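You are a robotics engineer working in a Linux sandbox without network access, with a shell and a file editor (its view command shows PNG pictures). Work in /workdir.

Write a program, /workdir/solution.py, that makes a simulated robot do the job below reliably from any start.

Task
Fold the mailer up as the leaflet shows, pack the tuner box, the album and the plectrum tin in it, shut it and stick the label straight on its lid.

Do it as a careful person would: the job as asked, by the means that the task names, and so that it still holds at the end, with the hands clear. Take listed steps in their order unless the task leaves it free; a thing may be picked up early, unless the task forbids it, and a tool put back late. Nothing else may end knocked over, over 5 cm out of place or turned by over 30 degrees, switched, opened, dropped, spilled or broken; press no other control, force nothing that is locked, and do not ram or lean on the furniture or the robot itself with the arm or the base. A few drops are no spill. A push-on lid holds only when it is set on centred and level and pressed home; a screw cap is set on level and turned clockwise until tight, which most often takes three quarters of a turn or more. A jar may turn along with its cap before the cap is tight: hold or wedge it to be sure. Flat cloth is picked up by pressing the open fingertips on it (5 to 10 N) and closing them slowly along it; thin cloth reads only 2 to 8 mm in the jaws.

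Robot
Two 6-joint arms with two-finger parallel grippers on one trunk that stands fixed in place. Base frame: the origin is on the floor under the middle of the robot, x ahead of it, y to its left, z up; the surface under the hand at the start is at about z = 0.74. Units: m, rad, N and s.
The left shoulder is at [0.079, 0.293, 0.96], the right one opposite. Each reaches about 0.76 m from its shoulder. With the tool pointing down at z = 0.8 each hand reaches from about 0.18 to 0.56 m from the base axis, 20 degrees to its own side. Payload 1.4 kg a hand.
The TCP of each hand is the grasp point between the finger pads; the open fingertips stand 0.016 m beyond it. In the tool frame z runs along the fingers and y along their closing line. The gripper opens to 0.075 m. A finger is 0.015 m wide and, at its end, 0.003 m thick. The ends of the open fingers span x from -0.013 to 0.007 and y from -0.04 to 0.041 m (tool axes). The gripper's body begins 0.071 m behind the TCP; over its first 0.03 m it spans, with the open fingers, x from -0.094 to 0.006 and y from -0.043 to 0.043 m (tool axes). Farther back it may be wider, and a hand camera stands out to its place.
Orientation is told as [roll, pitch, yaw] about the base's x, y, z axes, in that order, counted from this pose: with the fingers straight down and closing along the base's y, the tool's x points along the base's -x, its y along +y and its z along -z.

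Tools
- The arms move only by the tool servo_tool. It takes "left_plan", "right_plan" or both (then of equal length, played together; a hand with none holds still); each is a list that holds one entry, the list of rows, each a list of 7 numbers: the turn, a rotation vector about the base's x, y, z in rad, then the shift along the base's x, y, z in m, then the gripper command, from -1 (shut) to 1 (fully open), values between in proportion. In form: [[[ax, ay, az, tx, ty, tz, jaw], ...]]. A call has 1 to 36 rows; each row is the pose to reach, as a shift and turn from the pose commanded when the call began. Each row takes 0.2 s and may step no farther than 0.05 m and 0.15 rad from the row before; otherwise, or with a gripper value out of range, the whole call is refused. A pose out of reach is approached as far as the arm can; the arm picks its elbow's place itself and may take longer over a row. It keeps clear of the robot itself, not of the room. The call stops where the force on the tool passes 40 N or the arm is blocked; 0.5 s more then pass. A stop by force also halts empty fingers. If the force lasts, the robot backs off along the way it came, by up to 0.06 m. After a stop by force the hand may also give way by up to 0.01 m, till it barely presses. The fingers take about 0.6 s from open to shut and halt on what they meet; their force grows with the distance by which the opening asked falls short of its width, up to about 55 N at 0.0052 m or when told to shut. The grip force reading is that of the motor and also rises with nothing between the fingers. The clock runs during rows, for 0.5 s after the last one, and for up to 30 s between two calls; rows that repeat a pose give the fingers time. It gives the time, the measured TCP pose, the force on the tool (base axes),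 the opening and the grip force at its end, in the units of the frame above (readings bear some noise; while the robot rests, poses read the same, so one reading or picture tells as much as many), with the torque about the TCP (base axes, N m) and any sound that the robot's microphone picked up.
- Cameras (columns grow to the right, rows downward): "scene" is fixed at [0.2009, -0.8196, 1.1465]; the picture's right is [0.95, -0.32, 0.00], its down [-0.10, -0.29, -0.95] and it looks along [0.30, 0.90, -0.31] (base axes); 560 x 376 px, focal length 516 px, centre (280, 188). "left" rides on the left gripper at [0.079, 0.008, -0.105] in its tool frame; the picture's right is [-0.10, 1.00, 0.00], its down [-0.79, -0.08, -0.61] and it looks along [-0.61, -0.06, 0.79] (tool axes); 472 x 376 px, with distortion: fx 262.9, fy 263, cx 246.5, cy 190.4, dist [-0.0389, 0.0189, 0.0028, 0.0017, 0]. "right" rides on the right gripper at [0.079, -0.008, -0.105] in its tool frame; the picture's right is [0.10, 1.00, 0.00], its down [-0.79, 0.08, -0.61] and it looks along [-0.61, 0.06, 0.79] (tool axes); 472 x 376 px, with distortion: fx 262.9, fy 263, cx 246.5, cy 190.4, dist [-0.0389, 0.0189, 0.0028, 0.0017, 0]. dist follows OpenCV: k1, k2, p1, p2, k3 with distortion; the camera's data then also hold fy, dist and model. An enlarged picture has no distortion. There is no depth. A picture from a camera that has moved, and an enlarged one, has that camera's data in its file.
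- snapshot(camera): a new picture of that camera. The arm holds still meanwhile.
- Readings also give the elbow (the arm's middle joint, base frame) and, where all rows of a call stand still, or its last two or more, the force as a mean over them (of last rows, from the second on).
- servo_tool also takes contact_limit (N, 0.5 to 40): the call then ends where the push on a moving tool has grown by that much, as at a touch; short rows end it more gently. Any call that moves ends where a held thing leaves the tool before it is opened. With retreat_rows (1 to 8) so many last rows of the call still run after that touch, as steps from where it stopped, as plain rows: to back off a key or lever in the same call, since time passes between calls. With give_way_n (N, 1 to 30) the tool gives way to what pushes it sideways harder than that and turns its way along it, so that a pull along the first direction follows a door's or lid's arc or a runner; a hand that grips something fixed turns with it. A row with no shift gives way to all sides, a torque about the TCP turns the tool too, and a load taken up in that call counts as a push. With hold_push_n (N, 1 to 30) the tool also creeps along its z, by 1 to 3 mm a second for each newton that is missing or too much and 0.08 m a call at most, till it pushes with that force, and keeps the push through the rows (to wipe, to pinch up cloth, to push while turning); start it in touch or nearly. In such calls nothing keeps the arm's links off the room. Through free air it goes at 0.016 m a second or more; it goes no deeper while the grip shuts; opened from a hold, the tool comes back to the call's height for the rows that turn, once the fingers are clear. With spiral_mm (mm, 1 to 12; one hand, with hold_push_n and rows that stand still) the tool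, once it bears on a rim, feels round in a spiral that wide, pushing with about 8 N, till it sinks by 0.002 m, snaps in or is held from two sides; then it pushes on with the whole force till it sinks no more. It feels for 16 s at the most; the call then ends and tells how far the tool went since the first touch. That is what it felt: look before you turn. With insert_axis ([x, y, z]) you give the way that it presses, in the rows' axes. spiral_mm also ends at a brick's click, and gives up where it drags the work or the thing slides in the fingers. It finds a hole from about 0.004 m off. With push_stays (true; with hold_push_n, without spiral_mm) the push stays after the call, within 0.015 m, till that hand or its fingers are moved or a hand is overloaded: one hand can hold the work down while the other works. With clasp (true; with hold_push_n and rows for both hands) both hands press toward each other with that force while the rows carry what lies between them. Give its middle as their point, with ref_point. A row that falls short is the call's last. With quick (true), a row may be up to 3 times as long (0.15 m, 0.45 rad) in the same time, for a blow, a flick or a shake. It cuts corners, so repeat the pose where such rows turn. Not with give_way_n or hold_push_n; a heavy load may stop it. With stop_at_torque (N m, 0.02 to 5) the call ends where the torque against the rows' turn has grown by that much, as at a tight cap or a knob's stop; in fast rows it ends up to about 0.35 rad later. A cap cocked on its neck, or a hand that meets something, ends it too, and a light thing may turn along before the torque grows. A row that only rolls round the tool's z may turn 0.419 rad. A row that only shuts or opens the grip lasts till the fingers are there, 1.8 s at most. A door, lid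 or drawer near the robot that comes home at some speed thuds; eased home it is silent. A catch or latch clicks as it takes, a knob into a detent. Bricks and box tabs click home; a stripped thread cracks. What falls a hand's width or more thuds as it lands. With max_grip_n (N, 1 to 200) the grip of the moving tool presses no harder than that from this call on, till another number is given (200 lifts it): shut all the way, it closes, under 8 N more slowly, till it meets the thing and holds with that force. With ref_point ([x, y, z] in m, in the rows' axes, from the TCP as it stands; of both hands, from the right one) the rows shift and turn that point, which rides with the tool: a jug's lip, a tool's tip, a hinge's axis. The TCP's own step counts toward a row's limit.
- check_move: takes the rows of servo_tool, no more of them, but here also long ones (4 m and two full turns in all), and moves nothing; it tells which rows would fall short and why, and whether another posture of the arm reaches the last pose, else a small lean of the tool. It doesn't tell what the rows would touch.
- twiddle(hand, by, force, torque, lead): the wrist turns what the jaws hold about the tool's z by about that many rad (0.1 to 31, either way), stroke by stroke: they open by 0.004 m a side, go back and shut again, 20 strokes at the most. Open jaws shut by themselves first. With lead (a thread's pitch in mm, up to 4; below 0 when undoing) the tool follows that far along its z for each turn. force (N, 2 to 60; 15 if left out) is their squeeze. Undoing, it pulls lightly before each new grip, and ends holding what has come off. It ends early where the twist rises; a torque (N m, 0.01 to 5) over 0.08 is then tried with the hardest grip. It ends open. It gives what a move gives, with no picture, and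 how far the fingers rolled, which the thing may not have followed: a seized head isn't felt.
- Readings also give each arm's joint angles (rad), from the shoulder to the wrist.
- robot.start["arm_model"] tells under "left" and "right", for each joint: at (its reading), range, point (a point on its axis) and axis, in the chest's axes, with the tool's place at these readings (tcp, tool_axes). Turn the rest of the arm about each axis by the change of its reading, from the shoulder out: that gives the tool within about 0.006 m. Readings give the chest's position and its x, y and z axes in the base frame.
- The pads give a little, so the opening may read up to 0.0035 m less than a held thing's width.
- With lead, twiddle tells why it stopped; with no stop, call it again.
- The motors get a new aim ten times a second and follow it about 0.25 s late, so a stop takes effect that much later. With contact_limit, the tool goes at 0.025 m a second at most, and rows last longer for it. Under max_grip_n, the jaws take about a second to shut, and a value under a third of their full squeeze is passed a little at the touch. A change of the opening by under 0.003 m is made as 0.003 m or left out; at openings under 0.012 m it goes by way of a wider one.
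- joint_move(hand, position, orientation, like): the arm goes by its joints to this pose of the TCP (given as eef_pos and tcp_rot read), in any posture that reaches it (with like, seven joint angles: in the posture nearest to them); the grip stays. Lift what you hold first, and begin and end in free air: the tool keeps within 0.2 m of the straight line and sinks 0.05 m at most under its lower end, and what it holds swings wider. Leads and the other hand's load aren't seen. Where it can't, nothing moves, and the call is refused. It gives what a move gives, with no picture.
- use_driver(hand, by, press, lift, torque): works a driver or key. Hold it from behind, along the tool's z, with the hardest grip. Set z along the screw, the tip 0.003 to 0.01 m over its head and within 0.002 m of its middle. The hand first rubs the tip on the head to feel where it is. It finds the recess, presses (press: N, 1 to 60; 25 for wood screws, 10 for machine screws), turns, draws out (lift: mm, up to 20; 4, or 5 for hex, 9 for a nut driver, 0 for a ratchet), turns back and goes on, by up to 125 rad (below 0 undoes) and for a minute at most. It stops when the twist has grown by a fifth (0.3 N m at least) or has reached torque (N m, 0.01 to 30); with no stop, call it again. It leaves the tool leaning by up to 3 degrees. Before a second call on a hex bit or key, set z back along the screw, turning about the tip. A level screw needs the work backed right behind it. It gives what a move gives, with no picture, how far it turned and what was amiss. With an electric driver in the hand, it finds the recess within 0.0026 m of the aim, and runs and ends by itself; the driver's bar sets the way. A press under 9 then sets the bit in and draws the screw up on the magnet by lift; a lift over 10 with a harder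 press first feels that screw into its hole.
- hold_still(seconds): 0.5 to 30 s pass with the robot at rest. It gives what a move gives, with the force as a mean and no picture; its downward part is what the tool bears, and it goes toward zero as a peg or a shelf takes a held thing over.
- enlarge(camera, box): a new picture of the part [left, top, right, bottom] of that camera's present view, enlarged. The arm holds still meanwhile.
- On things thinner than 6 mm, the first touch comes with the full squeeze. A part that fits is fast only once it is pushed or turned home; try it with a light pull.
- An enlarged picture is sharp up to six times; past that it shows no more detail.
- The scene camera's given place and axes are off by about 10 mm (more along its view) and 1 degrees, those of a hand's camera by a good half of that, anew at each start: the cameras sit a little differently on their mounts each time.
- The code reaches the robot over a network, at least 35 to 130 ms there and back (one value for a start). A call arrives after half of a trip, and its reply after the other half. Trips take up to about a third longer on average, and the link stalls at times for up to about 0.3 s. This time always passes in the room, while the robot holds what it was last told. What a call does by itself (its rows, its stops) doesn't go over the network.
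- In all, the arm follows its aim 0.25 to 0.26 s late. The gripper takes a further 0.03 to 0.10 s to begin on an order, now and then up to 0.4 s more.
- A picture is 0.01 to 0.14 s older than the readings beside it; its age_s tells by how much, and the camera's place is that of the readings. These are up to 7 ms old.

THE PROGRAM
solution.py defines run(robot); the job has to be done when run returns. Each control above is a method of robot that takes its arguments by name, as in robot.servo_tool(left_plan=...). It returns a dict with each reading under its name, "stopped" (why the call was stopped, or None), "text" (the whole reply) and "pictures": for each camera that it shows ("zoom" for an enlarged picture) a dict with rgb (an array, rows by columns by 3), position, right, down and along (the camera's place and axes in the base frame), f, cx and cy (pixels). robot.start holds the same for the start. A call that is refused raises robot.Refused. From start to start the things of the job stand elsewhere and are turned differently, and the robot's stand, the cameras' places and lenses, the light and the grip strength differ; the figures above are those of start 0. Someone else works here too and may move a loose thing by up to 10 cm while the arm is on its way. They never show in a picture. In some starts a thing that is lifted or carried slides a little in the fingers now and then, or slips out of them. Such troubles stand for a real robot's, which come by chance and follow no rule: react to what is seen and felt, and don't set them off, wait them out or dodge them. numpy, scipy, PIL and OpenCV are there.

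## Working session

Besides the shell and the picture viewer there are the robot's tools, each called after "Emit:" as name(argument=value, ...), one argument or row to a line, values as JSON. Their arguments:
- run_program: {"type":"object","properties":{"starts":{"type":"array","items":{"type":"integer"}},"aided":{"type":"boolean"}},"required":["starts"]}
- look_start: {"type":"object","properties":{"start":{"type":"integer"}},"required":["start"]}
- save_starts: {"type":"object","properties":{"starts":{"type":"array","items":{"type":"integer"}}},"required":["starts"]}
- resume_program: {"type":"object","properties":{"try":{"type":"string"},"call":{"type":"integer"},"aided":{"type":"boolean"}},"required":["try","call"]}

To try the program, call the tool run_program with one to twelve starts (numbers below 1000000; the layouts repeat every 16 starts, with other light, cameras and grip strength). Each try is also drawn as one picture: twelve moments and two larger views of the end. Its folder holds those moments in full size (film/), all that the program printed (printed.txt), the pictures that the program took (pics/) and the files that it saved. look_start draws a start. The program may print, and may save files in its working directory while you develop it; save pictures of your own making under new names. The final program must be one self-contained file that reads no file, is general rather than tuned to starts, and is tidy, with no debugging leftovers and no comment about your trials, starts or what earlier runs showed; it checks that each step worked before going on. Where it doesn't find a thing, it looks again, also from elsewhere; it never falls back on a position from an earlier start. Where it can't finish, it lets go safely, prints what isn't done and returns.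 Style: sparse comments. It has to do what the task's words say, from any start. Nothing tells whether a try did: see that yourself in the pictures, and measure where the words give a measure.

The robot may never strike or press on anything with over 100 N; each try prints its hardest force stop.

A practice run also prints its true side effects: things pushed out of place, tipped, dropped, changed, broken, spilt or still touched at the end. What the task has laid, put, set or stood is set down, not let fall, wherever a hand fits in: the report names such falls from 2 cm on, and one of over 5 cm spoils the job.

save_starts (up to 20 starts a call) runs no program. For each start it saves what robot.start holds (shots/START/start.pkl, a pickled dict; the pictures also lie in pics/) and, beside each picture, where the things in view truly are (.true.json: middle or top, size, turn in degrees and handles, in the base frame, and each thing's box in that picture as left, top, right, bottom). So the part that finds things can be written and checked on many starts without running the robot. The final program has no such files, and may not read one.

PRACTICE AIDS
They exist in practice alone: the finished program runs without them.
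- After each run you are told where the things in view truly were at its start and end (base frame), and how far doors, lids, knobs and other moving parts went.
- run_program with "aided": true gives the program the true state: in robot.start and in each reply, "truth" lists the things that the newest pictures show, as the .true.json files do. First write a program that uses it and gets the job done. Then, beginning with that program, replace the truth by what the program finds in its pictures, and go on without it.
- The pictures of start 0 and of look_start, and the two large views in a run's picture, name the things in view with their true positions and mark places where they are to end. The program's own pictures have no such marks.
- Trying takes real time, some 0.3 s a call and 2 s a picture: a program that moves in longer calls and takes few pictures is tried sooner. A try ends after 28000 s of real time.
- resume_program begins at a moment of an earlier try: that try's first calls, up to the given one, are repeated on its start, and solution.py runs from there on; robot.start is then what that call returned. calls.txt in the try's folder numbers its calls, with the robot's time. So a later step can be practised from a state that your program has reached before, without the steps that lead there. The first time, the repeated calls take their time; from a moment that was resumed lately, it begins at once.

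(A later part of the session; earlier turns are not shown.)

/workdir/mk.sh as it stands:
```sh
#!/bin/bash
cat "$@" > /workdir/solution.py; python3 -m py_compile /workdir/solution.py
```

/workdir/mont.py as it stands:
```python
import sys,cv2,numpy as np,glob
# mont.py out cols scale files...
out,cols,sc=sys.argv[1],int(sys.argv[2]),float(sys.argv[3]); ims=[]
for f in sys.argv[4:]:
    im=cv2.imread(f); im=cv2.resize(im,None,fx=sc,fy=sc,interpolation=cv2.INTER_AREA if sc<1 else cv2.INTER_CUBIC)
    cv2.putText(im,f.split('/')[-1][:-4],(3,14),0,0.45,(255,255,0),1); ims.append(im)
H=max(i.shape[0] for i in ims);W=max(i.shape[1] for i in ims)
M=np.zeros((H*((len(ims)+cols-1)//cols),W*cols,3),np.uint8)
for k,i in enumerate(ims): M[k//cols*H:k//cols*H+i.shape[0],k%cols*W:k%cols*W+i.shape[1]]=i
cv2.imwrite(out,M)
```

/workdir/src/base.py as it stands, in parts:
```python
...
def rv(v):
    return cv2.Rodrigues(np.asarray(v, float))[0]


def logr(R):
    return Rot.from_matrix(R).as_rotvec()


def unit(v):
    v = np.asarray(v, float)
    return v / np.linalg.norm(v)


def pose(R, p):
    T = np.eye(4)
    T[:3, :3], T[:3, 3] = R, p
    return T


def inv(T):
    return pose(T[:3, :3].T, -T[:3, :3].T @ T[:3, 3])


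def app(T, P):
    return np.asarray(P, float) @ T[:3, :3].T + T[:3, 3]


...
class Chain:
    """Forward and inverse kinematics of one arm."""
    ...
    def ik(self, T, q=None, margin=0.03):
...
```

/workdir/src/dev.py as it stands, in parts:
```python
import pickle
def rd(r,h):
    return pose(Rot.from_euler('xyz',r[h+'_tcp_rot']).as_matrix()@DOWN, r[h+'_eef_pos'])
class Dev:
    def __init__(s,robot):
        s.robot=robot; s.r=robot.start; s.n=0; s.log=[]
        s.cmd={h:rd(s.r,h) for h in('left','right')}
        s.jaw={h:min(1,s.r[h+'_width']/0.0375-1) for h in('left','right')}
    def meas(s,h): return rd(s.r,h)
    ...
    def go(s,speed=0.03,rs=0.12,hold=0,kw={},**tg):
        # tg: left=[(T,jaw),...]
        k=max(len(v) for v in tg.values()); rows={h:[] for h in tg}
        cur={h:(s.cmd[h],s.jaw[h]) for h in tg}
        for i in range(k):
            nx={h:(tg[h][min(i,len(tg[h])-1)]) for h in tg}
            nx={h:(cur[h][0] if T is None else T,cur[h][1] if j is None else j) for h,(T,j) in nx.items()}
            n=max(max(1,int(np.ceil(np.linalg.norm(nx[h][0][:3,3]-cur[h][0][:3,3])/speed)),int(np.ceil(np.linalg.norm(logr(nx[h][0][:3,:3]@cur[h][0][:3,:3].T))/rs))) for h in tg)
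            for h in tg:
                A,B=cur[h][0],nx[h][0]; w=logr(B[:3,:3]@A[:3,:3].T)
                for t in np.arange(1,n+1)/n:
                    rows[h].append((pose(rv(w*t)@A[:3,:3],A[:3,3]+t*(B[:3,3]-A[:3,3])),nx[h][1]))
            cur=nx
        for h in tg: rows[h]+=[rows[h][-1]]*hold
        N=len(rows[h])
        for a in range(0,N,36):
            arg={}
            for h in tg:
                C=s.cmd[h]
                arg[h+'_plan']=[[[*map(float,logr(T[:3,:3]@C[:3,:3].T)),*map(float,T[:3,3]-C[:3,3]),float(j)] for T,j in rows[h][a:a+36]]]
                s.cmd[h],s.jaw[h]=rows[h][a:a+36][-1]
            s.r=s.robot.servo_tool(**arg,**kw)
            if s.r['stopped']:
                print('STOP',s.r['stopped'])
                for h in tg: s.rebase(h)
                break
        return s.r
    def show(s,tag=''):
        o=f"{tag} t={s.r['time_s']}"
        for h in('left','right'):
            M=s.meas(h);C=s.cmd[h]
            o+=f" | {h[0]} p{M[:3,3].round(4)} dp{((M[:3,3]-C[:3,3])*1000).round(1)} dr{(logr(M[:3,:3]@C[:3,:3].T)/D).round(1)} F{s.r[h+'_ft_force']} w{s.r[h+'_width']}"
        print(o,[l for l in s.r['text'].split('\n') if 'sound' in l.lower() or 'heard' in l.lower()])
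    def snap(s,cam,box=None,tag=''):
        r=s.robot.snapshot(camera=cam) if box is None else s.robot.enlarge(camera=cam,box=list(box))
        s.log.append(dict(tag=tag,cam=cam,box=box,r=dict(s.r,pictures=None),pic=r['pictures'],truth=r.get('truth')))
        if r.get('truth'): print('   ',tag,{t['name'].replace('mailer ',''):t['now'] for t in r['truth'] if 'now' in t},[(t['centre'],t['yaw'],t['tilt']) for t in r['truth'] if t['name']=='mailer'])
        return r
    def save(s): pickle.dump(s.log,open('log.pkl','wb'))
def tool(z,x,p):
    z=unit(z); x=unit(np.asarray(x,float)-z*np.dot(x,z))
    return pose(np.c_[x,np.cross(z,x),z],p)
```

View /workdir/pics/m.png

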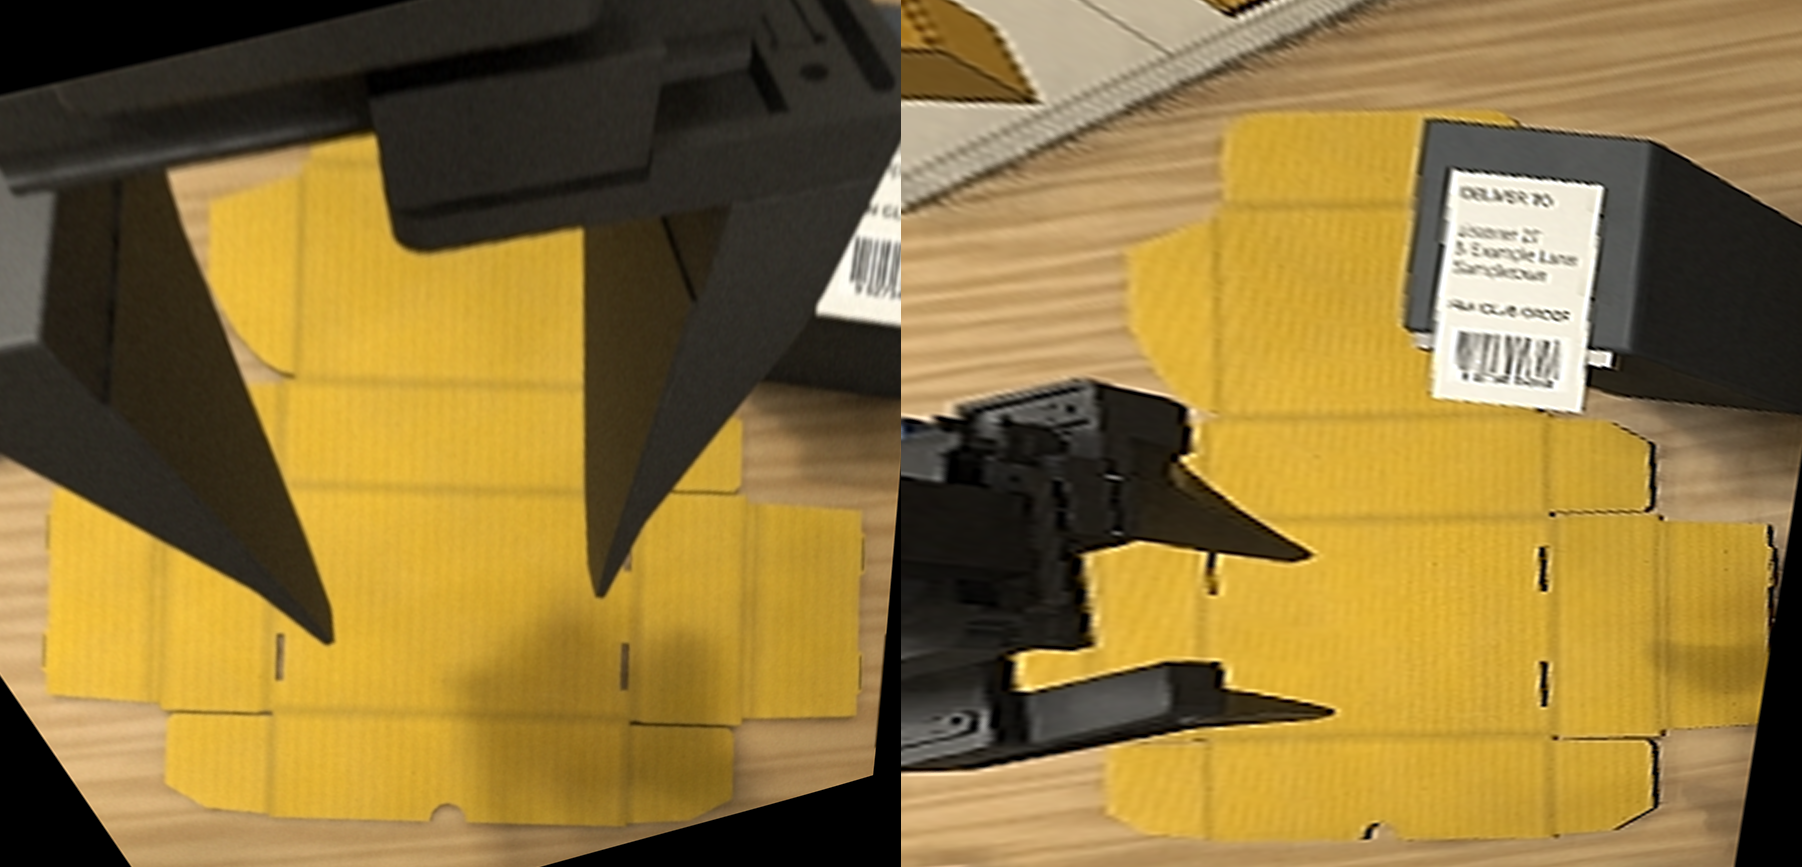

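```bash
cd /workdir; python3 - <<'E'
s=open('src/dev.py').read()
s=s.replace("import pickle\n","import pickle\n_f=[]\ndef print(*a):\n    if not _f: _f.append(open('log.txt','w'))\n    _f[0].write(' '.join(map(str,a))+'\\n'); _f[0].flush()\nnp.set_printoptions(suppress=True,linewidth=200)\n")
s=s.replace("    def show(","""    def reach(s,n=3,tol=0.0015,**tg):
        s.go(**{h:[v] for h,v in tg.items()})
        for i in range(n):
            nx={}
            for h,(T,j) in tg.items():
                M=s.meas(h);C=s.cmd[h]
                if np.linalg.norm(T[:3,3]-M[:3,3])>tol:
                    nx[h]=[(pose(rv(0.7*logr(T[:3,:3]@M[:3,:3].T))@C[:3,:3],C[:3,3]+np.clip(0.8*(T[:3,3]-M[:3,3]),-.015,.015)),None)]
            if not nx: break
            s.go(**nx)
    def by(s,h,dp,jaw=None,**k):
        C=s.cmd[h]; return s.go(**{h:[(pose(C[:3,:3],C[:3,3]+dp),jaw)]},**k)
    def zoom(s,P,w=0.2,tag=''):
        c=s.robot.start['pictures'].get('scene') or s.robot.snapshot(camera='scene')['pictures']['scene']
        Q=np.array([c['right'],c['down'],c['along']])@(np.array(P)-c['position']); x,y=Q[:2]/Q[2]*c['f']+[c['cx'],c['cy']]
        a=min(w/Q[2]*c['f']/2,279); b=a*376/560
        x=np.clip(x,a,560-a);y=np.clip(y,b,376-b)
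        return s.snap('scene',[int(x-a),int(y-b),int(x+a),int(y+b)],tag)
    def show(""")
s=s.replace("def show(s,tag=''):","def show(s,tag='',hs=('left','right')):").replace("        for h in('left','right'):\n            M=s.meas","        for h in hs:\n            M=s.meas")
s=s.replace("{t['name'].replace('mailer ',''):t['now'] for t in r['truth'] if 'now' in t}","{''.join(w[0] if w!='wing' else 'g' for w in t['name'].split()[1:]):t['now'] for t in r['truth'] if abs(t.get('now',0))>0.5}")
open('src/dev.py','w').write(s)
E
cat > exp/e2.py <<'E'
def run(robot):
    d=Dev(robot)
    M=pose(rv(Z*-9.1*D),[0.388,-0.068,0.74])
    c=np.array(robot.start['pictures']['scene']['position']); P=np.array([0.36,-0.40,0.93]); w=unit(P-c)
    zz=unit(-Z-w*np.dot(-Z,w))
    d.reach(right=(tool(zz,np.cross(w,zz)*np.sign(np.cross(w,zz)@-X),P),-1)); d.show()
    print(d.r['pictures'].keys())
    d.zoom(P+Z*0.04,0.22); d.zoom(P,0.08)
    d.reach(right=(tool(zz,w,P),-1)); d.show()
    d.zoom(P+Z*0.04,0.22); d.zoom(P,0.08)
    d.reach(right=(tool(zz,w,P),1)); d.zoom(P+Z*0.04,0.25)
    TL=M@tool([0,-0.5,-1],-X,[0.02,0.05,0.04]); TR=M@tool([0.3,0.2,-1],-X,[-0.148,-0.04,0.04])
    d.reach(left=(TL,-1),right=(TR,-1)); d.show()
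    for i in range(9):
        C={h:d.cmd[h] for h in d.cmd}
        d.go(**{h:[(pose(C[h][:3,:3],C[h][:3,3]-Z*0.005),None)] for h in C}); d.show()
    d.zoom(app(M,[-0.1,-0.04,0.02]),0.15); d.snap('right'); d.snap('scene')
    d.save()
E
./mk.sh src/base.py src/dev.py exp/e2.py
cat > last.sh <<'E'
#!/bin/bash
# last.sh cols scale [pattern] : log and montage of the newest run
R=${R:-$(ls -dt /workdir/runs/*/ | head -1)}; echo $R; [ -z "$Q" ] && cut -c1-${W:-260} $R/log.txt | tail -${N:-60}; tail -5 $R/printed.txt | cut -c1-300
python3 /workdir/mont.py /workdir/pics/m.png ${1:-3} ${2:-0.8} $(ls $R/pics/*.png | grep -v /000_ | grep -E "${3:-.}" | tail -${K:-12})
E
chmod +x last.sh
```

```text
(no output)
```

Emit:
run_program(
  starts=[0],
  aided=true,
)

```text
start 0: the program ran to its end; ended at 26 s after 31 calls; force stops 0; side effects: ml box is still touched; picture: runs/004_start0/film.png
truly, at the start (base frame, m): mailer middle [0.388, -0.068, 0.741], turned -99.0 degrees; tuner box middle [0.375, 0.299, 0.749], turned -35.0 degrees; mailer inside top [0.392, -0.069, 0.743], turned -99.0 degrees; album middle [0.529, 0.209, 0.748], turned -82.0 degrees; plectrum tin middle [0.264, 0.238, 0.748], turned -91.0 degrees; label middle [0.512, -0.298, 0.815], turned -105.0 degrees; mailer front wall middle [0.292, -0.053, 0.741], turned to 0.0 degrees (shut 90.0, open 0.0); mailer left inner wall middle [0.421, 0.139, 0.742], turned to 0.0 degrees (shut 90.0, open 0.0); mailer left wall top middle [0.416, 0.105, 0.742], turned to 0.0 degrees (shut 90.0, open 0.0); mailer right front ear middle [0.272, -0.186, 0.741], turned to 0.0 degrees (shut 90.0, open 0.0); mailer left front ear middle [0.314, 0.08, 0.742], turned to 0.0 degrees (shut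 90.0, open 0.0); mailer left outer wall middle [0.41, 0.07, 0.741], turned to 0.0 degrees (shut 90.0, open 0.0); mailer right outer wall middle [0.366, -0.206, 0.742], turned to 0.0 degrees (shut 90.0, open 0.0); mailer right wall top middle [0.361, -0.241, 0.742], turned to 0.0 degrees (shut 90.0, open 0.0); mailer right inner wall middle [0.356, -0.275, 0.742], turned to 0.0 degrees (shut 90.0, open 0.0); mailer back wall middle [0.485, -0.083, 0.741], turned to 0.0 degrees (shut 90.0, open 0.0)
truly, at the end (base frame, m): mailer middle [0.388, -0.068, 0.741], turned -99.0 degrees; tuner box middle [0.375, 0.299, 0.749], turned -35.0 degrees; mailer inside top [0.392, -0.069, 0.743], turned -99.0 degrees; album middle [0.529, 0.209, 0.748], turned -82.0 degrees; plectrum tin middle [0.264, 0.238, 0.748], turned -91.0 degrees; label middle [0.512, -0.298, 0.815], turned -105.0 degrees; mailer front wall middle [0.292, -0.053, 0.742], turned to 0.0 degrees (shut 90.0, open 0.0); mailer left outer wall middle [0.41, 0.07, 0.741], turned to 0.0 degrees (shut 90.0, open 0.0); mailer back wall middle [0.485, -0.083, 0.741], turned to 0.0 degrees (shut 90.0, open 0.0); mailer right front ear middle [0.272, -0.186, 0.742], turned to -0.0 degrees (shut 90.0, open 0.0); mailer left back ear middle [0.505, 0.05, 0.741], turned to 0.0 degrees (shut 90.0, open 0.0); mailer left wall top middle [0.415, 0.105, 0.742], turned to -0.0 degrees (shut 90.0, open 0.0); mailer left front ear middle [0.314, 0.08, 0.742], turned to 0.0 degrees (shut 90.0, open 0.0); mailer left inner wall middle [0.421, 0.139, 0.742], turned to -0.0 degrees (shut 90.0, open 0.0); mailer right outer wall middle [0.367, -0.206, 0.741], turned to 0.0 degrees (shut 90.0, open 0.0); mailer lid middle [0.58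, -0.098, 0.741], turned to -0.0 degrees (shut 90.0, open 0.0)
truly, parts that move: mailer front wall turns from 90 (shut) to 0 (open) degrees: 0 at the start, 0 to 0 on the way, 0 at the end; mailer left inner wall turns from 90 (shut) to 0 (open) degrees: 0 at the start, 0 to 0 on the way, -0 at the end; mailer left wall top turns from 90 (shut) to 0 (open) degrees: 0 at the start, 0 to 0 on the way, -0 at the end; mailer right front ear turns from 90 (shut) to 0 (open) degrees: 0 at the start, 0 to 0 on the way, -0 at the end; mailer left front ear turns from 90 (shut) to 0 (open) degrees: 0 at the start, 0 to 0 on the way, 0 at the end; mailer left outer wall turns from 90 (shut) to 0 (open) degrees: 0 at the start, 0 to 0 on the way, 0 at the end; mailer right outer wall turns from 90 (shut) to 0 (open) degrees: 0 at the start, 0 to 0 on the way, 0 at the end; mailer right wall top turns from 90 (shut) to 0 (open) degrees: 0 at the start, 0 to 0 on the way, 0 at the end
```

```bash
cd /workdir; ./last.sh 3 1
```

```text
/workdir/runs/004_start0/
 t=3.5 | l p[0.3583 0.1639 0.954 ] dp[0.1 0.1 0. ] dr[0. 0. 0.] F[0.7, 0.4, 0.4] w0.075 | r p[ 0.3596 -0.4005  0.931 ] dp[-3.8  3.6  4. ] dr[ 1.1 -0.4 -1. ] F[-2.2, 0.5, -0.2] w0.0 []
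dict_keys([])
     {} [([0.388, -0.068, 0.741], -99.0, 0)]
     {} [([0.388, -0.068, 0.741], -99.0, 0)]
 t=9.4 | l p[0.3583 0.1639 0.954 ] dp[0.1 0.1 0. ] dr[0. 0. 0.] F[0.2, -1.2, 0.8] w0.075 | r p[ 0.3604 -0.3991  0.9299] dp[-1.   5.3 -5. ] dr[1.3 2.  0.3] F[2.0, -0.1, -0.1] w0.0 []
     {} [([0.388, -0.068, 0.741], -99.0, 0)]
     {} [([0.388, -0.068, 0.741], -99.0, 0)]
     {} [([0.388, -0.068, 0.741], -99.0, 0)]
 t=18.9 | l p[ 0.4164 -0.0234  0.7803] dp[0.8 7.3 7.2] dr[ 1.1 -0.6  0. ] F[-2.7, 2.0, 0.7] w0.0 | r p[ 0.2464 -0.0981  0.7914] dp[ 37.1 -47.6  39.1] dr[ -2.5  -2.3 -17.4] F[-0.3, -1.1, 1.3] w0.0 []
 t=19.6 | l p[ 0.4157 -0.0232  0.7745] dp[0.1 7.5 6.4] dr[ 1.3 -0.2  0. ] F[-2.6, 1.8, 0.4] w0.0 | r p[ 0.2463 -0.0981  0.7913] dp[ 37.  -47.6  44. ] dr[ -2.5  -2.3 -17.4] F[0.1, -0.3, 2.6] w0.0 []
 t=20.4 | l p[ 0.4164 -0.024   0.7691] dp[0.8 6.7 6. ] dr[ 1.2 -0.4  0. ] F[-2.4, 2.0, 1.1] w0.0 | r p[ 0.2462 -0.0982  0.7913] dp[ 36.9 -47.7  49. ] dr[ -2.5  -2.3 -17.4] F[0.5, -0.2, 2.1] w0.0 []
 t=21.2 | l p[ 0.4172 -0.0244  0.7655] dp[1.6 6.3 7.4] dr[ 1.1 -0.5  0. ] F[-2.5, 2.1, 1.3] w0.0 | r p[ 0.2462 -0.0982  0.7912] dp[ 36.9 -47.7  53.9] dr[ -2.6  -2.3 -17.3] F[-0.1, -0.7, 1.2] w0.0 []
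 t=22.0 | l p[ 0.417  -0.0245  0.7604] dp[1.4 6.2 7.3] dr[ 1.2 -0.5  0. ] F[-2.5, 2.1, 0.5] w0.0 | r p[ 0.2461 -0.0982  0.7911] dp[ 36.8 -47.7  58.8] dr[ -2.6  -2.2 -17.3] F[1.4, 0.4, 1.0] w0.0 []
 t=22.8 | l p[ 0.4174 -0.0249  0.757 ] dp[1.8 5.8 8.9] dr[ 1.  -0.6  0. ] F[-2.3, 1.2, 1.4] w0.0 | r p[ 0.246  -0.0983  0.7911] dp[ 36.7 -47.8  63.8] dr[ -2.6  -2.2 -17.3] F[-0.3, 0.1, 1.5] w0.0 []
 t=23.5 | l p[ 0.4174 -0.0252  0.7567] dp[ 1.8  5.5 13.6] dr[ 1.  -0.6  0. ] F[-2.4, 2.7, 2.4] w0.0 | r p[ 0.2459 -0.0983  0.791 ] dp[ 36.6 -47.8  68.7] dr[ -2.6  -2.2 -17.3] F[0.6, 0.1, 1.0] w0.0 []
 t=24.3 | l p[ 0.4174 -0.0254  0.7562] dp[ 1.8  5.3 18.1] dr[ 1.  -0.6  0. ] F[-1.9, 3.5, 5.7] w0.0 | r p[ 0.2458 -0.0981  0.791 ] dp[ 36.5 -47.6  73.7] dr[ -2.6  -2.2 -17.3] F[0.4, 0.7, 1.1] w0.0 []
 t=25.1 | l p[ 0.4174 -0.0253  0.7558] dp[ 1.8  5.4 22.7] dr[ 0.5 -0.2  0.2] F[-2.1, 3.7, 7.4] w0.0 | r p[ 0.2457 -0.0981  0.791 ] dp[ 36.4 -47.6  78.7] dr[ -2.6  -2.2 -17.3] F[0.7, 0.5, 1.4] w0.0 []
 t=26.1 | l p[ 0.4175 -0.0253  0.7554] dp[ 1.9  5.4 27.3] dr[-0.2  0.5  0.2] F[-4.1, 7.1, 9.2] w0.0 | r p[ 0.2456 -0.0982  0.7909] dp[ 36.3 -47.7  83.6] dr[ -2.6  -2.2 -17.3] F[-0.1, 0.2, 1.7] w0.0 []
     {} [([0.388, -0.068, 0.741], -99.0, 0)]
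     {} [([0.388, -0.068, 0.741], -99.0, 0)]
     {} [([0.388, -0.068, 0.741], -99.0, 0)]
```

View /workdir/pics/m.png

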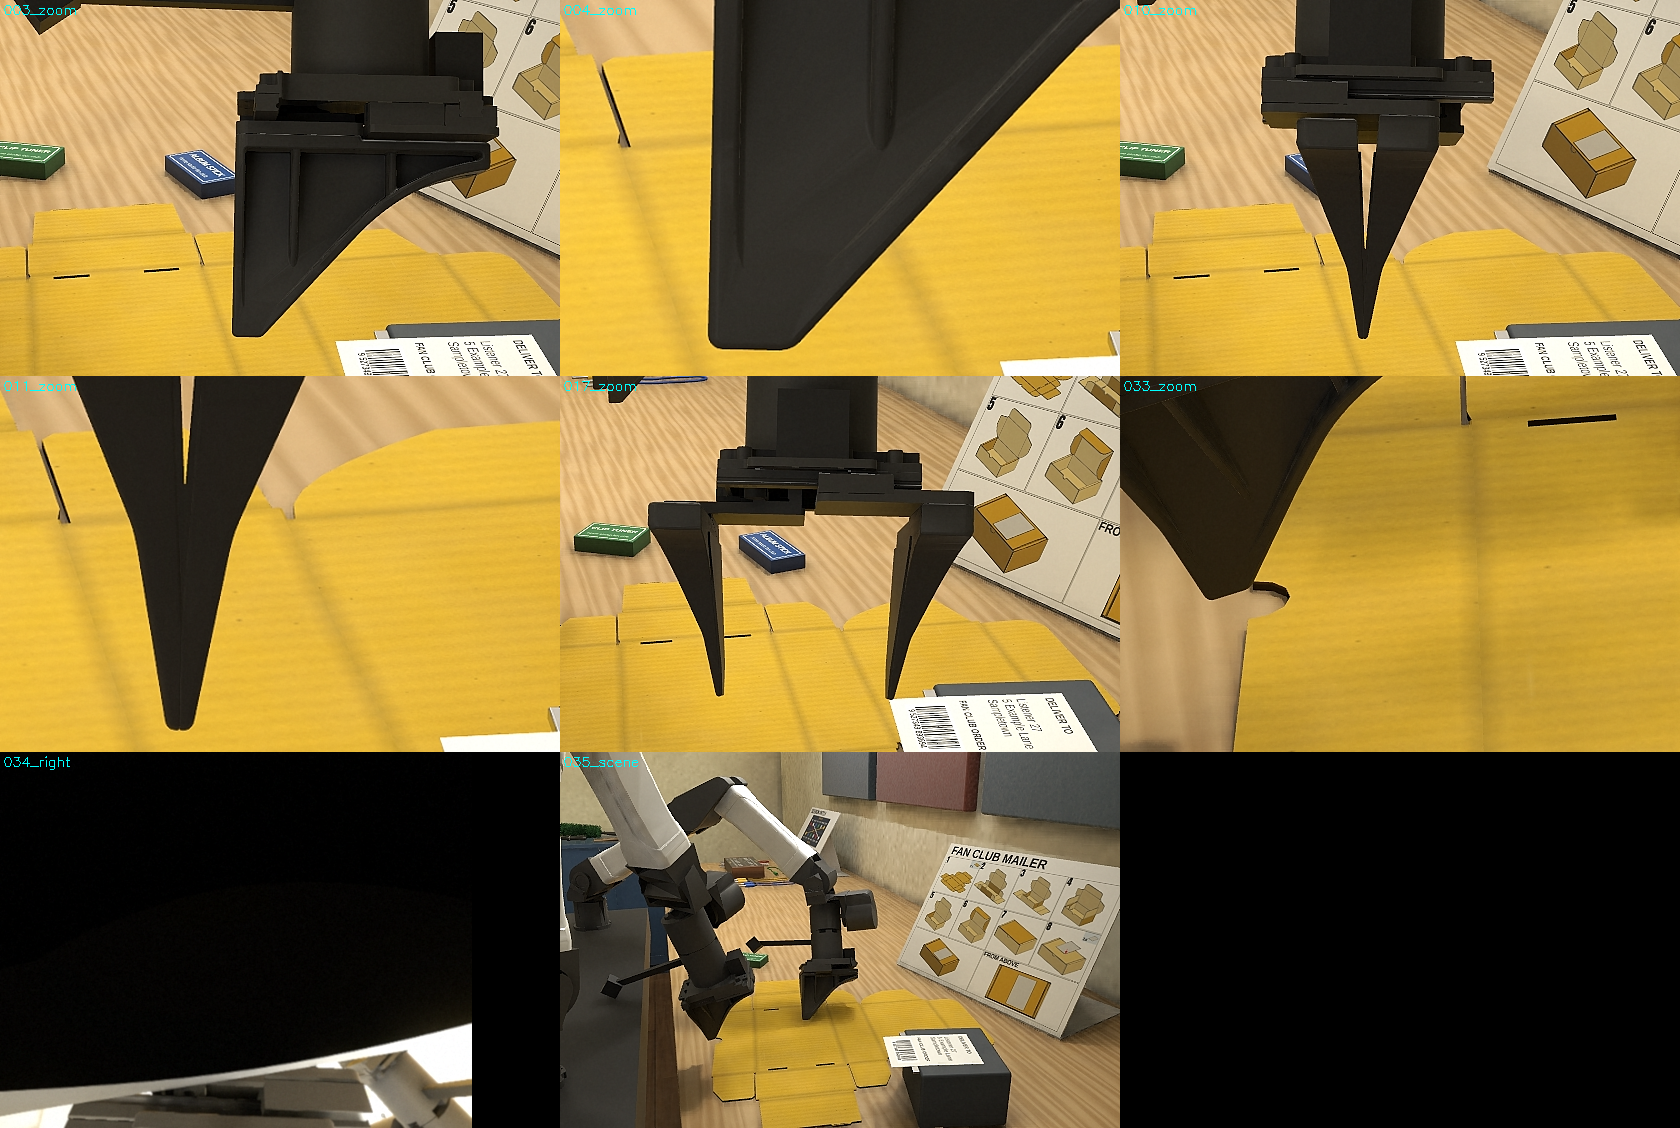

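```bash
cd /workdir; cat >> src/dev.py <<'E'
def tip(z,x,p):
    T=tool(z,x,p); T[:3,3]-=0.016*T[:3,2]; return T
def mshow(d,M,h,tag=''):
    f=lambda T:(app(inv(M),T[:3,3]+0.016*T[:3,2])*1000).round(1)
    print(tag,h[0],'cmd',f(d.cmd[h]),'at',f(d.meas(h)),'F',(M[:3,:3].T@d.r[h+'_ft_force']).round(1),'w',d.r[h+'_width'],[l for l in d.r['text'].split('\n') if 'sound' in l.lower() or 'heard' in l.lower()])
E
cat > exp/e3.py <<'E'
def run(robot):
    d=Dev(robot)
    M=pose(rv(Z*-9.1*D),[0.388,-0.068,0.74]); R=M[:3,:3]
    TL=M@tip([0,-0.5,-1],[-0.3,1,0],[0.02,0.06,0.02]); TR=M@tip([0.1,0.1,-1],-Y,[-0.142,-0.05,0.015])
    d.go(right=[(M@tip([0.1,0.1,-1],-Y,[-0.14,-0.08,0.12]),-1)],left=[(M@tip([0,-0.5,-1],[-0.3,1,0],[0.02,0.08,0.12]),-1)])
    d.reach(left=(TL,-1),right=(TR,-1)); d.show()
    d.by('left',-Z*0.04); mshow(d,M,'left')
    for i in range(6):
        z=d.meas('right')[2,3]
        d.by('right',-Z*0.005); mshow(d,M,'right')
        if z-d.meas('right')[2,3]<0.001 and z<0.76: break
    for i in range(5):
        d.by('right',R@[0.007,0,0]); mshow(d,M,'right')
    P=app(M,[-0.1,-0.05,0.03])
    d.zoom(P,0.15)
    for i in range(9):
        d.by('right',R@[0.001+0.0012*i,0,0.008]); mshow(d,M,'right')
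        if i%2: d.zoom(P,0.15)
    d.snap('scene')
    d.save()
E
./mk.sh src/base.py src/dev.py exp/e3.py
```

```text
(no output)
```

Emit:
run_program(
  starts=[0],
  aided=true,
)

```text
start 0: the program ran to its end; ended at 24 s after 31 calls; force stops 1, the hardest at 40 N; side effects: none; picture: runs/005_start0/film.png
truly, at the start (base frame, m): mailer middle [0.388, -0.068, 0.741], turned -99.0 degrees; tuner box middle [0.375, 0.299, 0.749], turned -35.0 degrees; mailer inside top [0.392, -0.069, 0.743], turned -99.0 degrees; album middle [0.529, 0.209, 0.748], turned -82.0 degrees; plectrum tin middle [0.264, 0.238, 0.748], turned -91.0 degrees; label middle [0.512, -0.298, 0.815], turned -105.0 degrees; mailer front wall middle [0.292, -0.053, 0.741], turned to 0.0 degrees (shut 90.0, open 0.0); mailer left inner wall middle [0.421, 0.139, 0.742], turned to 0.0 degrees (shut 90.0, open 0.0); mailer left wall top middle [0.416, 0.105, 0.742], turned to 0.0 degrees (shut 90.0, open 0.0); mailer right front ear middle [0.272, -0.186, 0.741], turned to 0.0 degrees (shut 90.0, open 0.0); mailer left front ear middle [0.314, 0.08, 0.742], turned to 0.0 degrees (shut 90.0, open 0.0); mailer left outer wall middle [0.41, 0.07, 0.741], turned to 0.0 degrees (shut 90.0, open 0.0); mailer right outer wall middle [0.366, -0.206, 0.742], turned to 0.0 degrees (shut 90.0, open 0.0); mailer right wall top middle [0.361, -0.241, 0.742], turned to 0.0 degrees (shut 90.0, open 0.0); mailer right inner wall middle [0.356, -0.275, 0.742], turned to 0.0 degrees (shut 90.0, open 0.0); mailer back wall middle [0.485, -0.083, 0.741], turned to 0.0 degrees (shut 90.0, open 0.0)
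truly, at the end (base frame, m): mailer middle [0.408, -0.067, 0.742], turned -99.0 degrees; tuner box middle [0.375, 0.299, 0.749], turned -35.0 degrees; mailer inside top [0.412, -0.068, 0.743], turned -99.0 degrees; album middle [0.529, 0.209, 0.748], turned -82.0 degrees; plectrum tin middle [0.264, 0.238, 0.748], turned -91.0 degrees; label middle [0.512, -0.298, 0.815], turned -105.0 degrees; mailer left outer wall middle [0.431, 0.071, 0.742], turned to 0.0 degrees (shut 90.0, open 0.0); mailer front wall middle [0.312, -0.051, 0.742], turned to -0.0 degrees (shut 90.0, open 0.0); mailer right front ear middle [0.291, -0.184, 0.742], turned to 0.0 degrees (shut 90.0, open 0.0); mailer left wall top middle [0.437, 0.105, 0.742], turned to 0.0 degrees (shut 90.0, open 0.0); mailer left front ear middle [0.335, 0.082, 0.742], turned to 0.0 degrees (shut 90.0, open 0.0); mailer left back ear middle [0.526, 0.05, 0.742], turned to 0.0 degrees (shut 90.0, open 0.0); mailer back wall middle [0.505, -0.084, 0.741], turned to 0.0 degrees (shut 90.0, open 0.0); mailer right outer wall middle [0.385, -0.205, 0.742], turned to 0.0 degrees (shut 90.0, open 0.0); mailer left inner wall middle [0.443, 0.139, 0.742], turned to -0.0 degrees (shut 90.0, open 0.0); mailer right wall top middle [0.379, -0.24, 0.742], turned to -0.0 degrees (shut 90.0, open 0.0)
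truly, parts that move: mailer front wall turns from 90 (shut) to 0 (open) degrees: 0 at the start, 0 to 0.1 on the way, -0 at the end; mailer left inner wall turns from 90 (shut) to 0 (open) degrees: 0 at the start, 0 to 0 on the way, -0 at the end; mailer left wall top turns from 90 (shut) to 0 (open) degrees: 0 at the start, 0 to 0 on the way, 0 at the end; mailer right front ear turns from 90 (shut) to 0 (open) degrees: 0 at the start, 0 to 0 on the way, 0 at the end; mailer left front ear turns from 90 (shut) to 0 (open) degrees: 0 at the start, 0 to 0 on the way, 0 at the end; mailer left outer wall turns from 90 (shut) to 0 (open) degrees: 0 at the start, 0 to 0 on the way, 0 at the end; mailer right outer wall turns from 90 (shut) to 0 (open) degrees: 0 at the start, 0 to 0 on the way, 0 at the end; mailer right wall top turns from 90 (shut) to 0 (open) degrees: 0 at the start, 0 to 0 on the way, -0 at the end
```

```bash
cd /workdir; ./last.sh 3 0.8
```

```text
/workdir/runs/005_start0/
 t=6.9 | l p[ 0.4176 -0.006   0.7724] dp[ 8.4  0.1 11.6] dr[-0. -2. -0.] F[1.1, 0.2, 1.1] w0.0 | r p[ 0.239  -0.0952  0.7705] dp[-0.1  4.6  7. ] dr[1.1 0.5 1. ] F[0.9, 0.9, 1.6] w0.0 []
STOP stopped in row 2 (left hand): the force on the tool passed its limit at 40 N (the readings are from after the stop); the commanded pose is now the measured one
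 l cmd [18.7 56.9  8.1] at [18.7 56.9  8.1] F [-0.8 -0.4 -0.9] w 0.0 []
 r cmd [-140.1  -53.4    2.7] at [-141.2  -48.5   14.7] F [ 0.5 -0.1  0.6] w 0.0 []
 r cmd [-140.1  -53.4   -2.3] at [-140.6  -48.3   11.4] F [-0.5 -1.2  1.3] w 0.0 []
 r cmd [-140.1  -53.4   -7.3] at [-140.6  -47.2    6.4] F [0.2 0.  1.2] w 0.0 []
 r cmd [-140.1  -53.4  -12.3] at [-140.3  -46.2    1.6] F [-0.9  0.1  3.9] w 0.0 []
 r cmd [-140.1  -53.4  -17.3] at [-140.1  -46.4    1.3] F [-0.8 -0.   8.7] w 0.0 []
 r cmd [-133.1  -53.4  -17.3] at [-139.   -47.1    1.1] F [-4.  -0.4 11.3] w 0.0 []
 r cmd [-126.1  -53.4  -17.3] at [-138.3  -47.4    1.1] F [-6.6 -0.9 14.4] w 0.0 []
 r cmd [-119.1  -53.4  -17.3] at [-137.9  -47.5    0.8] F [-6.9 -0.7 13.9] w 0.0 []
 r cmd [-112.1  -53.4  -17.3] at [-137.5  -47.7    0.9] F [-8.2 -1.3 15.6] w 0.0 []
 r cmd [-105.1  -53.4  -17.3] at [-136.8  -47.8    0.9] F [-8.  -0.5 14.9] w 0.0 []
     {} [([0.389, -0.068, 0.741], -99.0, 0)]
 r cmd [-104.1  -53.4   -9.3] at [-136.7  -47.8    1.3] F [-8.4  0.4 10.5] w 0.0 []
 r cmd [-101.9  -53.4   -1.3] at [-115.2  -54.7    3.8] F [-1.8 -0.5  0.7] w 0.0 []
     {} [([0.406, -0.069, 0.742], -99.0, 0)]
 r cmd [-98.5 -53.4   6.7] at [-106.3  -49.1    7.8] F [-0.8 -0.7 -1.3] w 0.0 []
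 r cmd [-93.9 -53.4  14.7] at [-103.8  -51.2   10.5] F [-1.   0.1 -2.2] w 0.0 []
     {} [([0.408, -0.067, 0.742], -99.0, 0)]
 r cmd [-88.1 -53.4  22.7] at [-96.4 -50.3  18.3] F [-1.2  0.3 -1.4] w 0.0 []
 r cmd [-81.1 -53.4  30.7] at [-89.6 -48.6  26.7] F [ 0.1  0.  -1.6] w 0.0 []
     {} [([0.408, -0.067, 0.742], -99.0, 0)]
 r cmd [-72.9 -53.4  38.7] at [-79.7 -49.8  33.4] F [-0.2  0.5 -2.3] w 0.0 []
 r cmd [-63.5 -53.4  46.7] at [-70.4 -50.5  41.2] F [ 0.1  0.4 -0.7] w 0.0 []
     {} [([0.408, -0.067, 0.742], -99.0, 0)]
 r cmd [-52.9 -53.4  54.7] at [-58.7 -49.6  50. ] F [ 0.4  1.  -0.7] w 0.0 []
     {} [([0.408, -0.067, 0.742], -99.0, 0)]
```

View /workdir/pics/m.png

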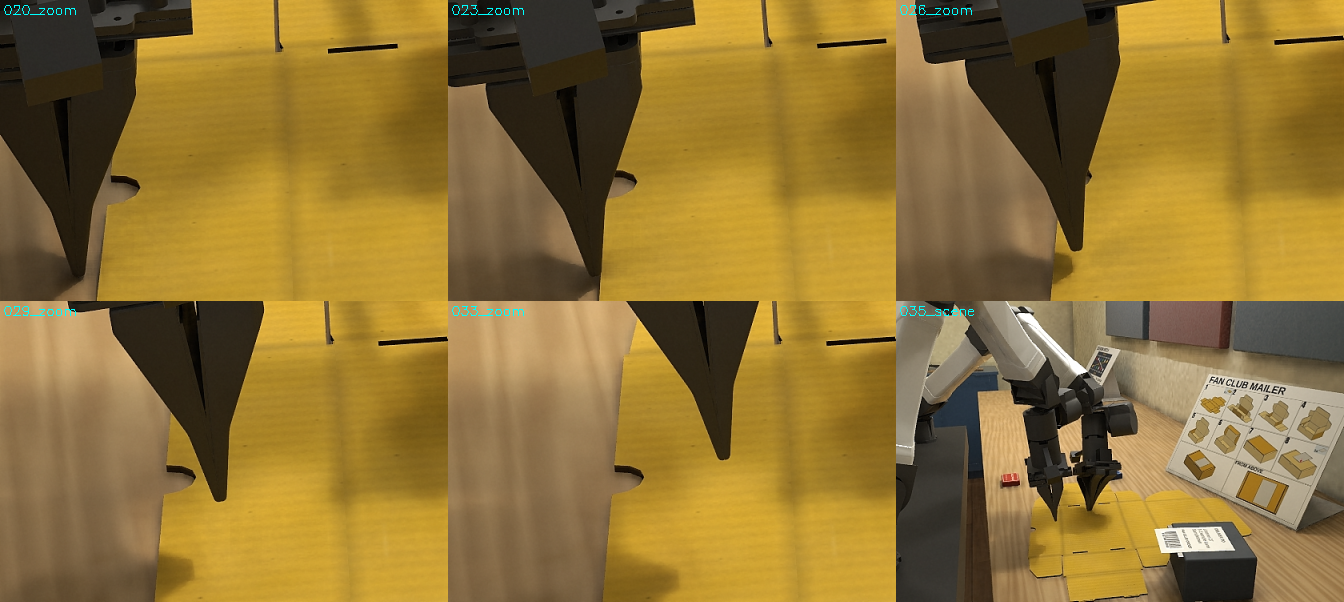

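```bash
cd /workdir; python3 - <<'E'
s=open('src/dev.py').read()
s=s.replace("            if s.r['stopped']:\n","            s.moves.append((dict(s.cmd),dict(s.r,pictures=None)))\n            if s.r['stopped']:\n").replace("s.log=[]","s.log=[]; s.moves=[]")
s=s.replace("pickle.dump(s.log,open('log.pkl','wb'))","pickle.dump(s.log,open('log.pkl','wb')); pickle.dump((s.robot.start,s.moves),open('moves.pkl','wb'))")
open('src/dev.py','w').write(s)
E
cat > exp/e4.py <<'E'
def run(robot):
    d=Dev(robot); rng=np.random.default_rng(1)
    t=[t for t in robot.start['truth'] if t['name']=='mailer'][0]
    c=np.array(t['centre']); ch={h:Chain(robot.start['arm_model'][h],np.array([0,0,0.96])) for h in d.cmd}
    for h,s in (('right',-1),('left',1)):
        o='left' if h=='right' else 'right'
        d.go(**{o:[(tool(-Z,-X,[0.3,-s*0.4,0.98]),-1)]})
        n=0
        while n<14:
            a=rng.uniform(100,250)*D
            T=tool([rng.uniform(-.4,.5),rng.uniform(-.4,.4)-s*0.2,-1],[np.cos(a),s*np.sin(a),0],[c[0]+rng.uniform(-.04,.06),c[1]*0.5+s*rng.uniform(-0.03,.14),rng.uniform(0.86,0.93)])
            if ch[h].ik(T,margin=0.15)[1]>1e-3: continue
            n+=1
            d.go(**{h:[(T,-1)]}); d.snap(h)
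            for k in range(3):
                C=d.cmd[h]
                d.go(speed=0.01,**{h:[(pose(rv(rng.normal(size=3)*0.03)@C[:3,:3],C[:3,3]+rng.normal(size=3)*0.008),-1)]},hold=k==2 and 5)
    d.save()
E
./mk.sh src/base.py src/dev.py exp/e4.py
```

```text
(no output)
```

Emit:
run_program(
  starts=[0,3],
  aided=true,
)

```text
start 0: the program ran to its end; ended at 187 s after 142 calls; force stops 0; side effects: none; picture: runs/006_start0/film.png
truly, at the start (base frame, m): mailer middle [0.388, -0.068, 0.741], turned -99.0 degrees; tuner box middle [0.375, 0.299, 0.749], turned -35.0 degrees; mailer inside top [0.392, -0.069, 0.743], turned -99.0 degrees; album middle [0.529, 0.209, 0.748], turned -82.0 degrees; plectrum tin middle [0.264, 0.238, 0.748], turned -91.0 degrees; label middle [0.512, -0.298, 0.815], turned -105.0 degrees; mailer front wall middle [0.292, -0.053, 0.741], turned to 0.0 degrees (shut 90.0, open 0.0); mailer left inner wall middle [0.421, 0.139, 0.742], turned to 0.0 degrees (shut 90.0, open 0.0); mailer left wall top middle [0.416, 0.105, 0.742], turned to 0.0 degrees (shut 90.0, open 0.0); mailer right front ear middle [0.272, -0.186, 0.741], turned to 0.0 degrees (shut 90.0, open 0.0); mailer left front ear middle [0.314, 0.08, 0.742], turned to 0.0 degrees (shut 90.0, open 0.0); mailer left outer wall middle [0.41, 0.07, 0.741], turned to 0.0 degrees (shut 90.0, open 0.0); mailer right outer wall middle [0.366, -0.206, 0.742], turned to 0.0 degrees (shut 90.0, open 0.0); mailer right wall top middle [0.361, -0.241, 0.742], turned to 0.0 degrees (shut 90.0, open 0.0); mailer right inner wall middle [0.356, -0.275, 0.742], turned to 0.0 degrees (shut 90.0, open 0.0); mailer back wall middle [0.485, -0.083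, 0.741], turned to 0.0 degrees (shut 90.0, open 0.0)
truly, at the end (base frame, m): mailer middle [0.388, -0.068, 0.741], turned -99.0 degrees; tuner box middle [0.375, 0.299, 0.749], turned -35.0 degrees; mailer inside top [0.392, -0.069, 0.743], turned -99.0 degrees; album middle [0.529, 0.209, 0.748], turned -82.0 degrees; plectrum tin middle [0.264, 0.238, 0.748], turned -91.0 degrees; label middle [0.512, -0.298, 0.815], turned -105.0 degrees; mailer back wall middle [0.485, -0.083, 0.741], turned to 0.0 degrees (shut 90.0, open 0.0); mailer left outer wall middle [0.41, 0.07, 0.741], turned to 0.0 degrees (shut 90.0, open 0.0); mailer left back ear middle [0.505, 0.05, 0.741], turned to 0.0 degrees (shut 90.0, open 0.0); mailer front wall middle [0.292, -0.053, 0.741], turned to 0.0 degrees (shut 90.0, open 0.0); mailer left wall top middle [0.416, 0.105, 0.742], turned to 0.0 degrees (shut 90.0, open 0.0); mailer left front ear middle [0.314, 0.08, 0.742], turned to 0.0 degrees (shut 90.0, open 0.0); mailer left inner wall middle [0.421, 0.139, 0.742], turned to 0.0 degrees (shut 90.0, open 0.0); mailer lid middle [0.58, -0.098, 0.741], turned to 0.0 degrees (shut 90.0, open 0.0); mailer right outer wall middle [0.366, -0.206, 0.742], turned to 0.0 degrees (shut 90.0, open 0.0); mailer left lid wing middle [0.601, 0.021, 0.741], turned to 0.0 degrees (shut 90.0, open 0.0)
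truly, parts that move: mailer front wall turns from 90 (shut) to 0 (open) degrees: 0 at the start, 0 to 0 on the way, 0 at the end; mailer left inner wall turns from 90 (shut) to 0 (open) degrees: 0 at the start, 0 to 0 on the way, 0 at the end; mailer left wall top turns from 90 (shut) to 0 (open) degrees: 0 at the start, 0 to 0 on the way, 0 at the end; mailer right front ear turns from 90 (shut) to 0 (open) degrees: 0 at the start, 0 to 0 on the way, 0 at the end; mailer left front ear turns from 90 (shut) to 0 (open) degrees: 0 at the start, 0 to 0 on the way, 0 at the end; mailer left outer wall turns from 90 (shut) to 0 (open) degrees: 0 at the start, 0 to 0 on the way, 0 at the end; mailer right outer wall turns from 90 (shut) to 0 (open) degrees: 0 at the start, 0 to 0 on the way, 0 at the end; mailer right wall top turns from 90 (shut) to 0 (open) degrees: 0 at the start, 0 to 0 on the way, 0 at the end

start 3: the program ran to its end; ended at 189 s after 142 calls; force stops 0; side effects: none; picture: runs/006_start3/film.png
truly, at the start (base frame, m): mailer middle [0.364, -0.008, 0.741], turned -90.0 degrees; tuner box middle [0.432, 0.293, 0.749], turned 22.0 degrees; mailer inside top [0.368, -0.008, 0.743], turned -90.0 degrees; album middle [0.573, 0.24, 0.748], turned 86.0 degrees; plectrum tin middle [0.256, 0.31, 0.748], turned -111.0 degrees; label middle [0.484, -0.266, 0.815], turned -97.0 degrees; mailer front wall middle [0.266, -0.007, 0.741], turned to 0.0 degrees (shut 90.0, open 0.0); mailer right front ear middle [0.266, -0.142, 0.741], turned to -0.0 degrees (shut 90.0, open 0.0); mailer left inner wall middle [0.365, 0.201, 0.741], turned to 0.0 degrees (shut 90.0, open 0.0); mailer right outer wall middle [0.362, -0.148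, 0.741], turned to 0.0 degrees (shut 90.0, open 0.0); mailer left wall top middle [0.365, 0.167, 0.741], turned to 0.0 degrees (shut 90.0, open 0.0); mailer right wall top middle [0.362, -0.183, 0.741], turned to 0.0 degrees (shut 90.0, open 0.0); mailer left outer wall middle [0.365, 0.132, 0.741], turned to 0.0 degrees (shut 90.0, open 0.0); mailer left front ear middle [0.268, 0.128, 0.741], turned to -0.0 degrees (shut 90.0, open 0.0); mailer right inner wall middle [0.362, -0.217, 0.741], turned to 0.0 degrees (shut 90.0, open 0.0); mailer back wall middle [0.462, -0.009, 0.741], turned to -0.0 degrees (shut 90.0, open 0.0)
truly, at the end (base frame, m): mailer middle [0.364, -0.008, 0.741], turned -90.0 degrees; tuner box middle [0.432, 0.293, 0.749], turned 22.0 degrees; mailer inside top [0.368, -0.008, 0.743], turned -90.0 degrees; album middle [0.573, 0.24, 0.748], turned 86.0 degrees; plectrum tin middle [0.256, 0.31, 0.748], turned -111.0 degrees; label middle [0.484, -0.266, 0.815], turned -97.0 degrees; mailer left back ear middle [0.461, 0.126, 0.741], turned to 0.0 degrees (shut 90.0, open 0.0); mailer left outer wall middle [0.365, 0.132, 0.741], turned to 0.0 degrees (shut 90.0, open 0.0); mailer left wall top middle [0.365, 0.167, 0.741], turned to 0.0 degrees (shut 90.0, open 0.0); mailer left inner wall middle [0.365, 0.201, 0.741], turned to 0.0 degrees (shut 90.0, open 0.0); mailer back wall middle [0.462, -0.009, 0.741], turned to -0.0 degrees (shut 90.0, open 0.0); mailer left lid wing middle [0.56, 0.111, 0.741], turned to 0.0 degrees (shut 90.0, open 0.0); mailer left front ear middle [0.268, 0.128, 0.741], turned to -0.0 degrees (shut 90.0, open 0.0); mailer lid middle [0.558, -0.009, 0.741], turned to -0.0 degrees (shut 90.0, open 0.0);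 mailer front wall middle [0.266, -0.007, 0.741], turned to 0.0 degrees (shut 90.0, open 0.0); mailer right back ear middle [0.459, -0.144, 0.741], turned to 0.0 degrees (shut 90.0, open 0.0)
truly, parts that move: mailer front wall turns from 90 (shut) to 0 (open) degrees: 0 at the start, 0 to 0 on the way, 0 at the end; mailer right front ear turns from 90 (shut) to 0 (open) degrees: -0 at the start, -0 to -0 on the way, -0 at the end; mailer left inner wall turns from 90 (shut) to 0 (open) degrees: 0 at the start, 0 to 0 on the way, 0 at the end; mailer right outer wall turns from 90 (shut) to 0 (open) degrees: 0 at the start, 0 to 0 on the way, 0 at the end; mailer left wall top turns from 90 (shut) to 0 (open) degrees: 0 at the start, 0 to 0 on the way, 0 at the end; mailer right wall top turns from 90 (shut) to 0 (open) degrees: 0 at the start, 0 to 0 on the way, 0 at the end; mailer left outer wall turns from 90 (shut) to 0 (open) degrees: 0 at the start, 0 to 0 on the way, 0 at the end; mailer left front ear turns from 90 (shut) to 0 (open) degrees: -0 at the start, -0 to -0 on the way, -0 at the end
```

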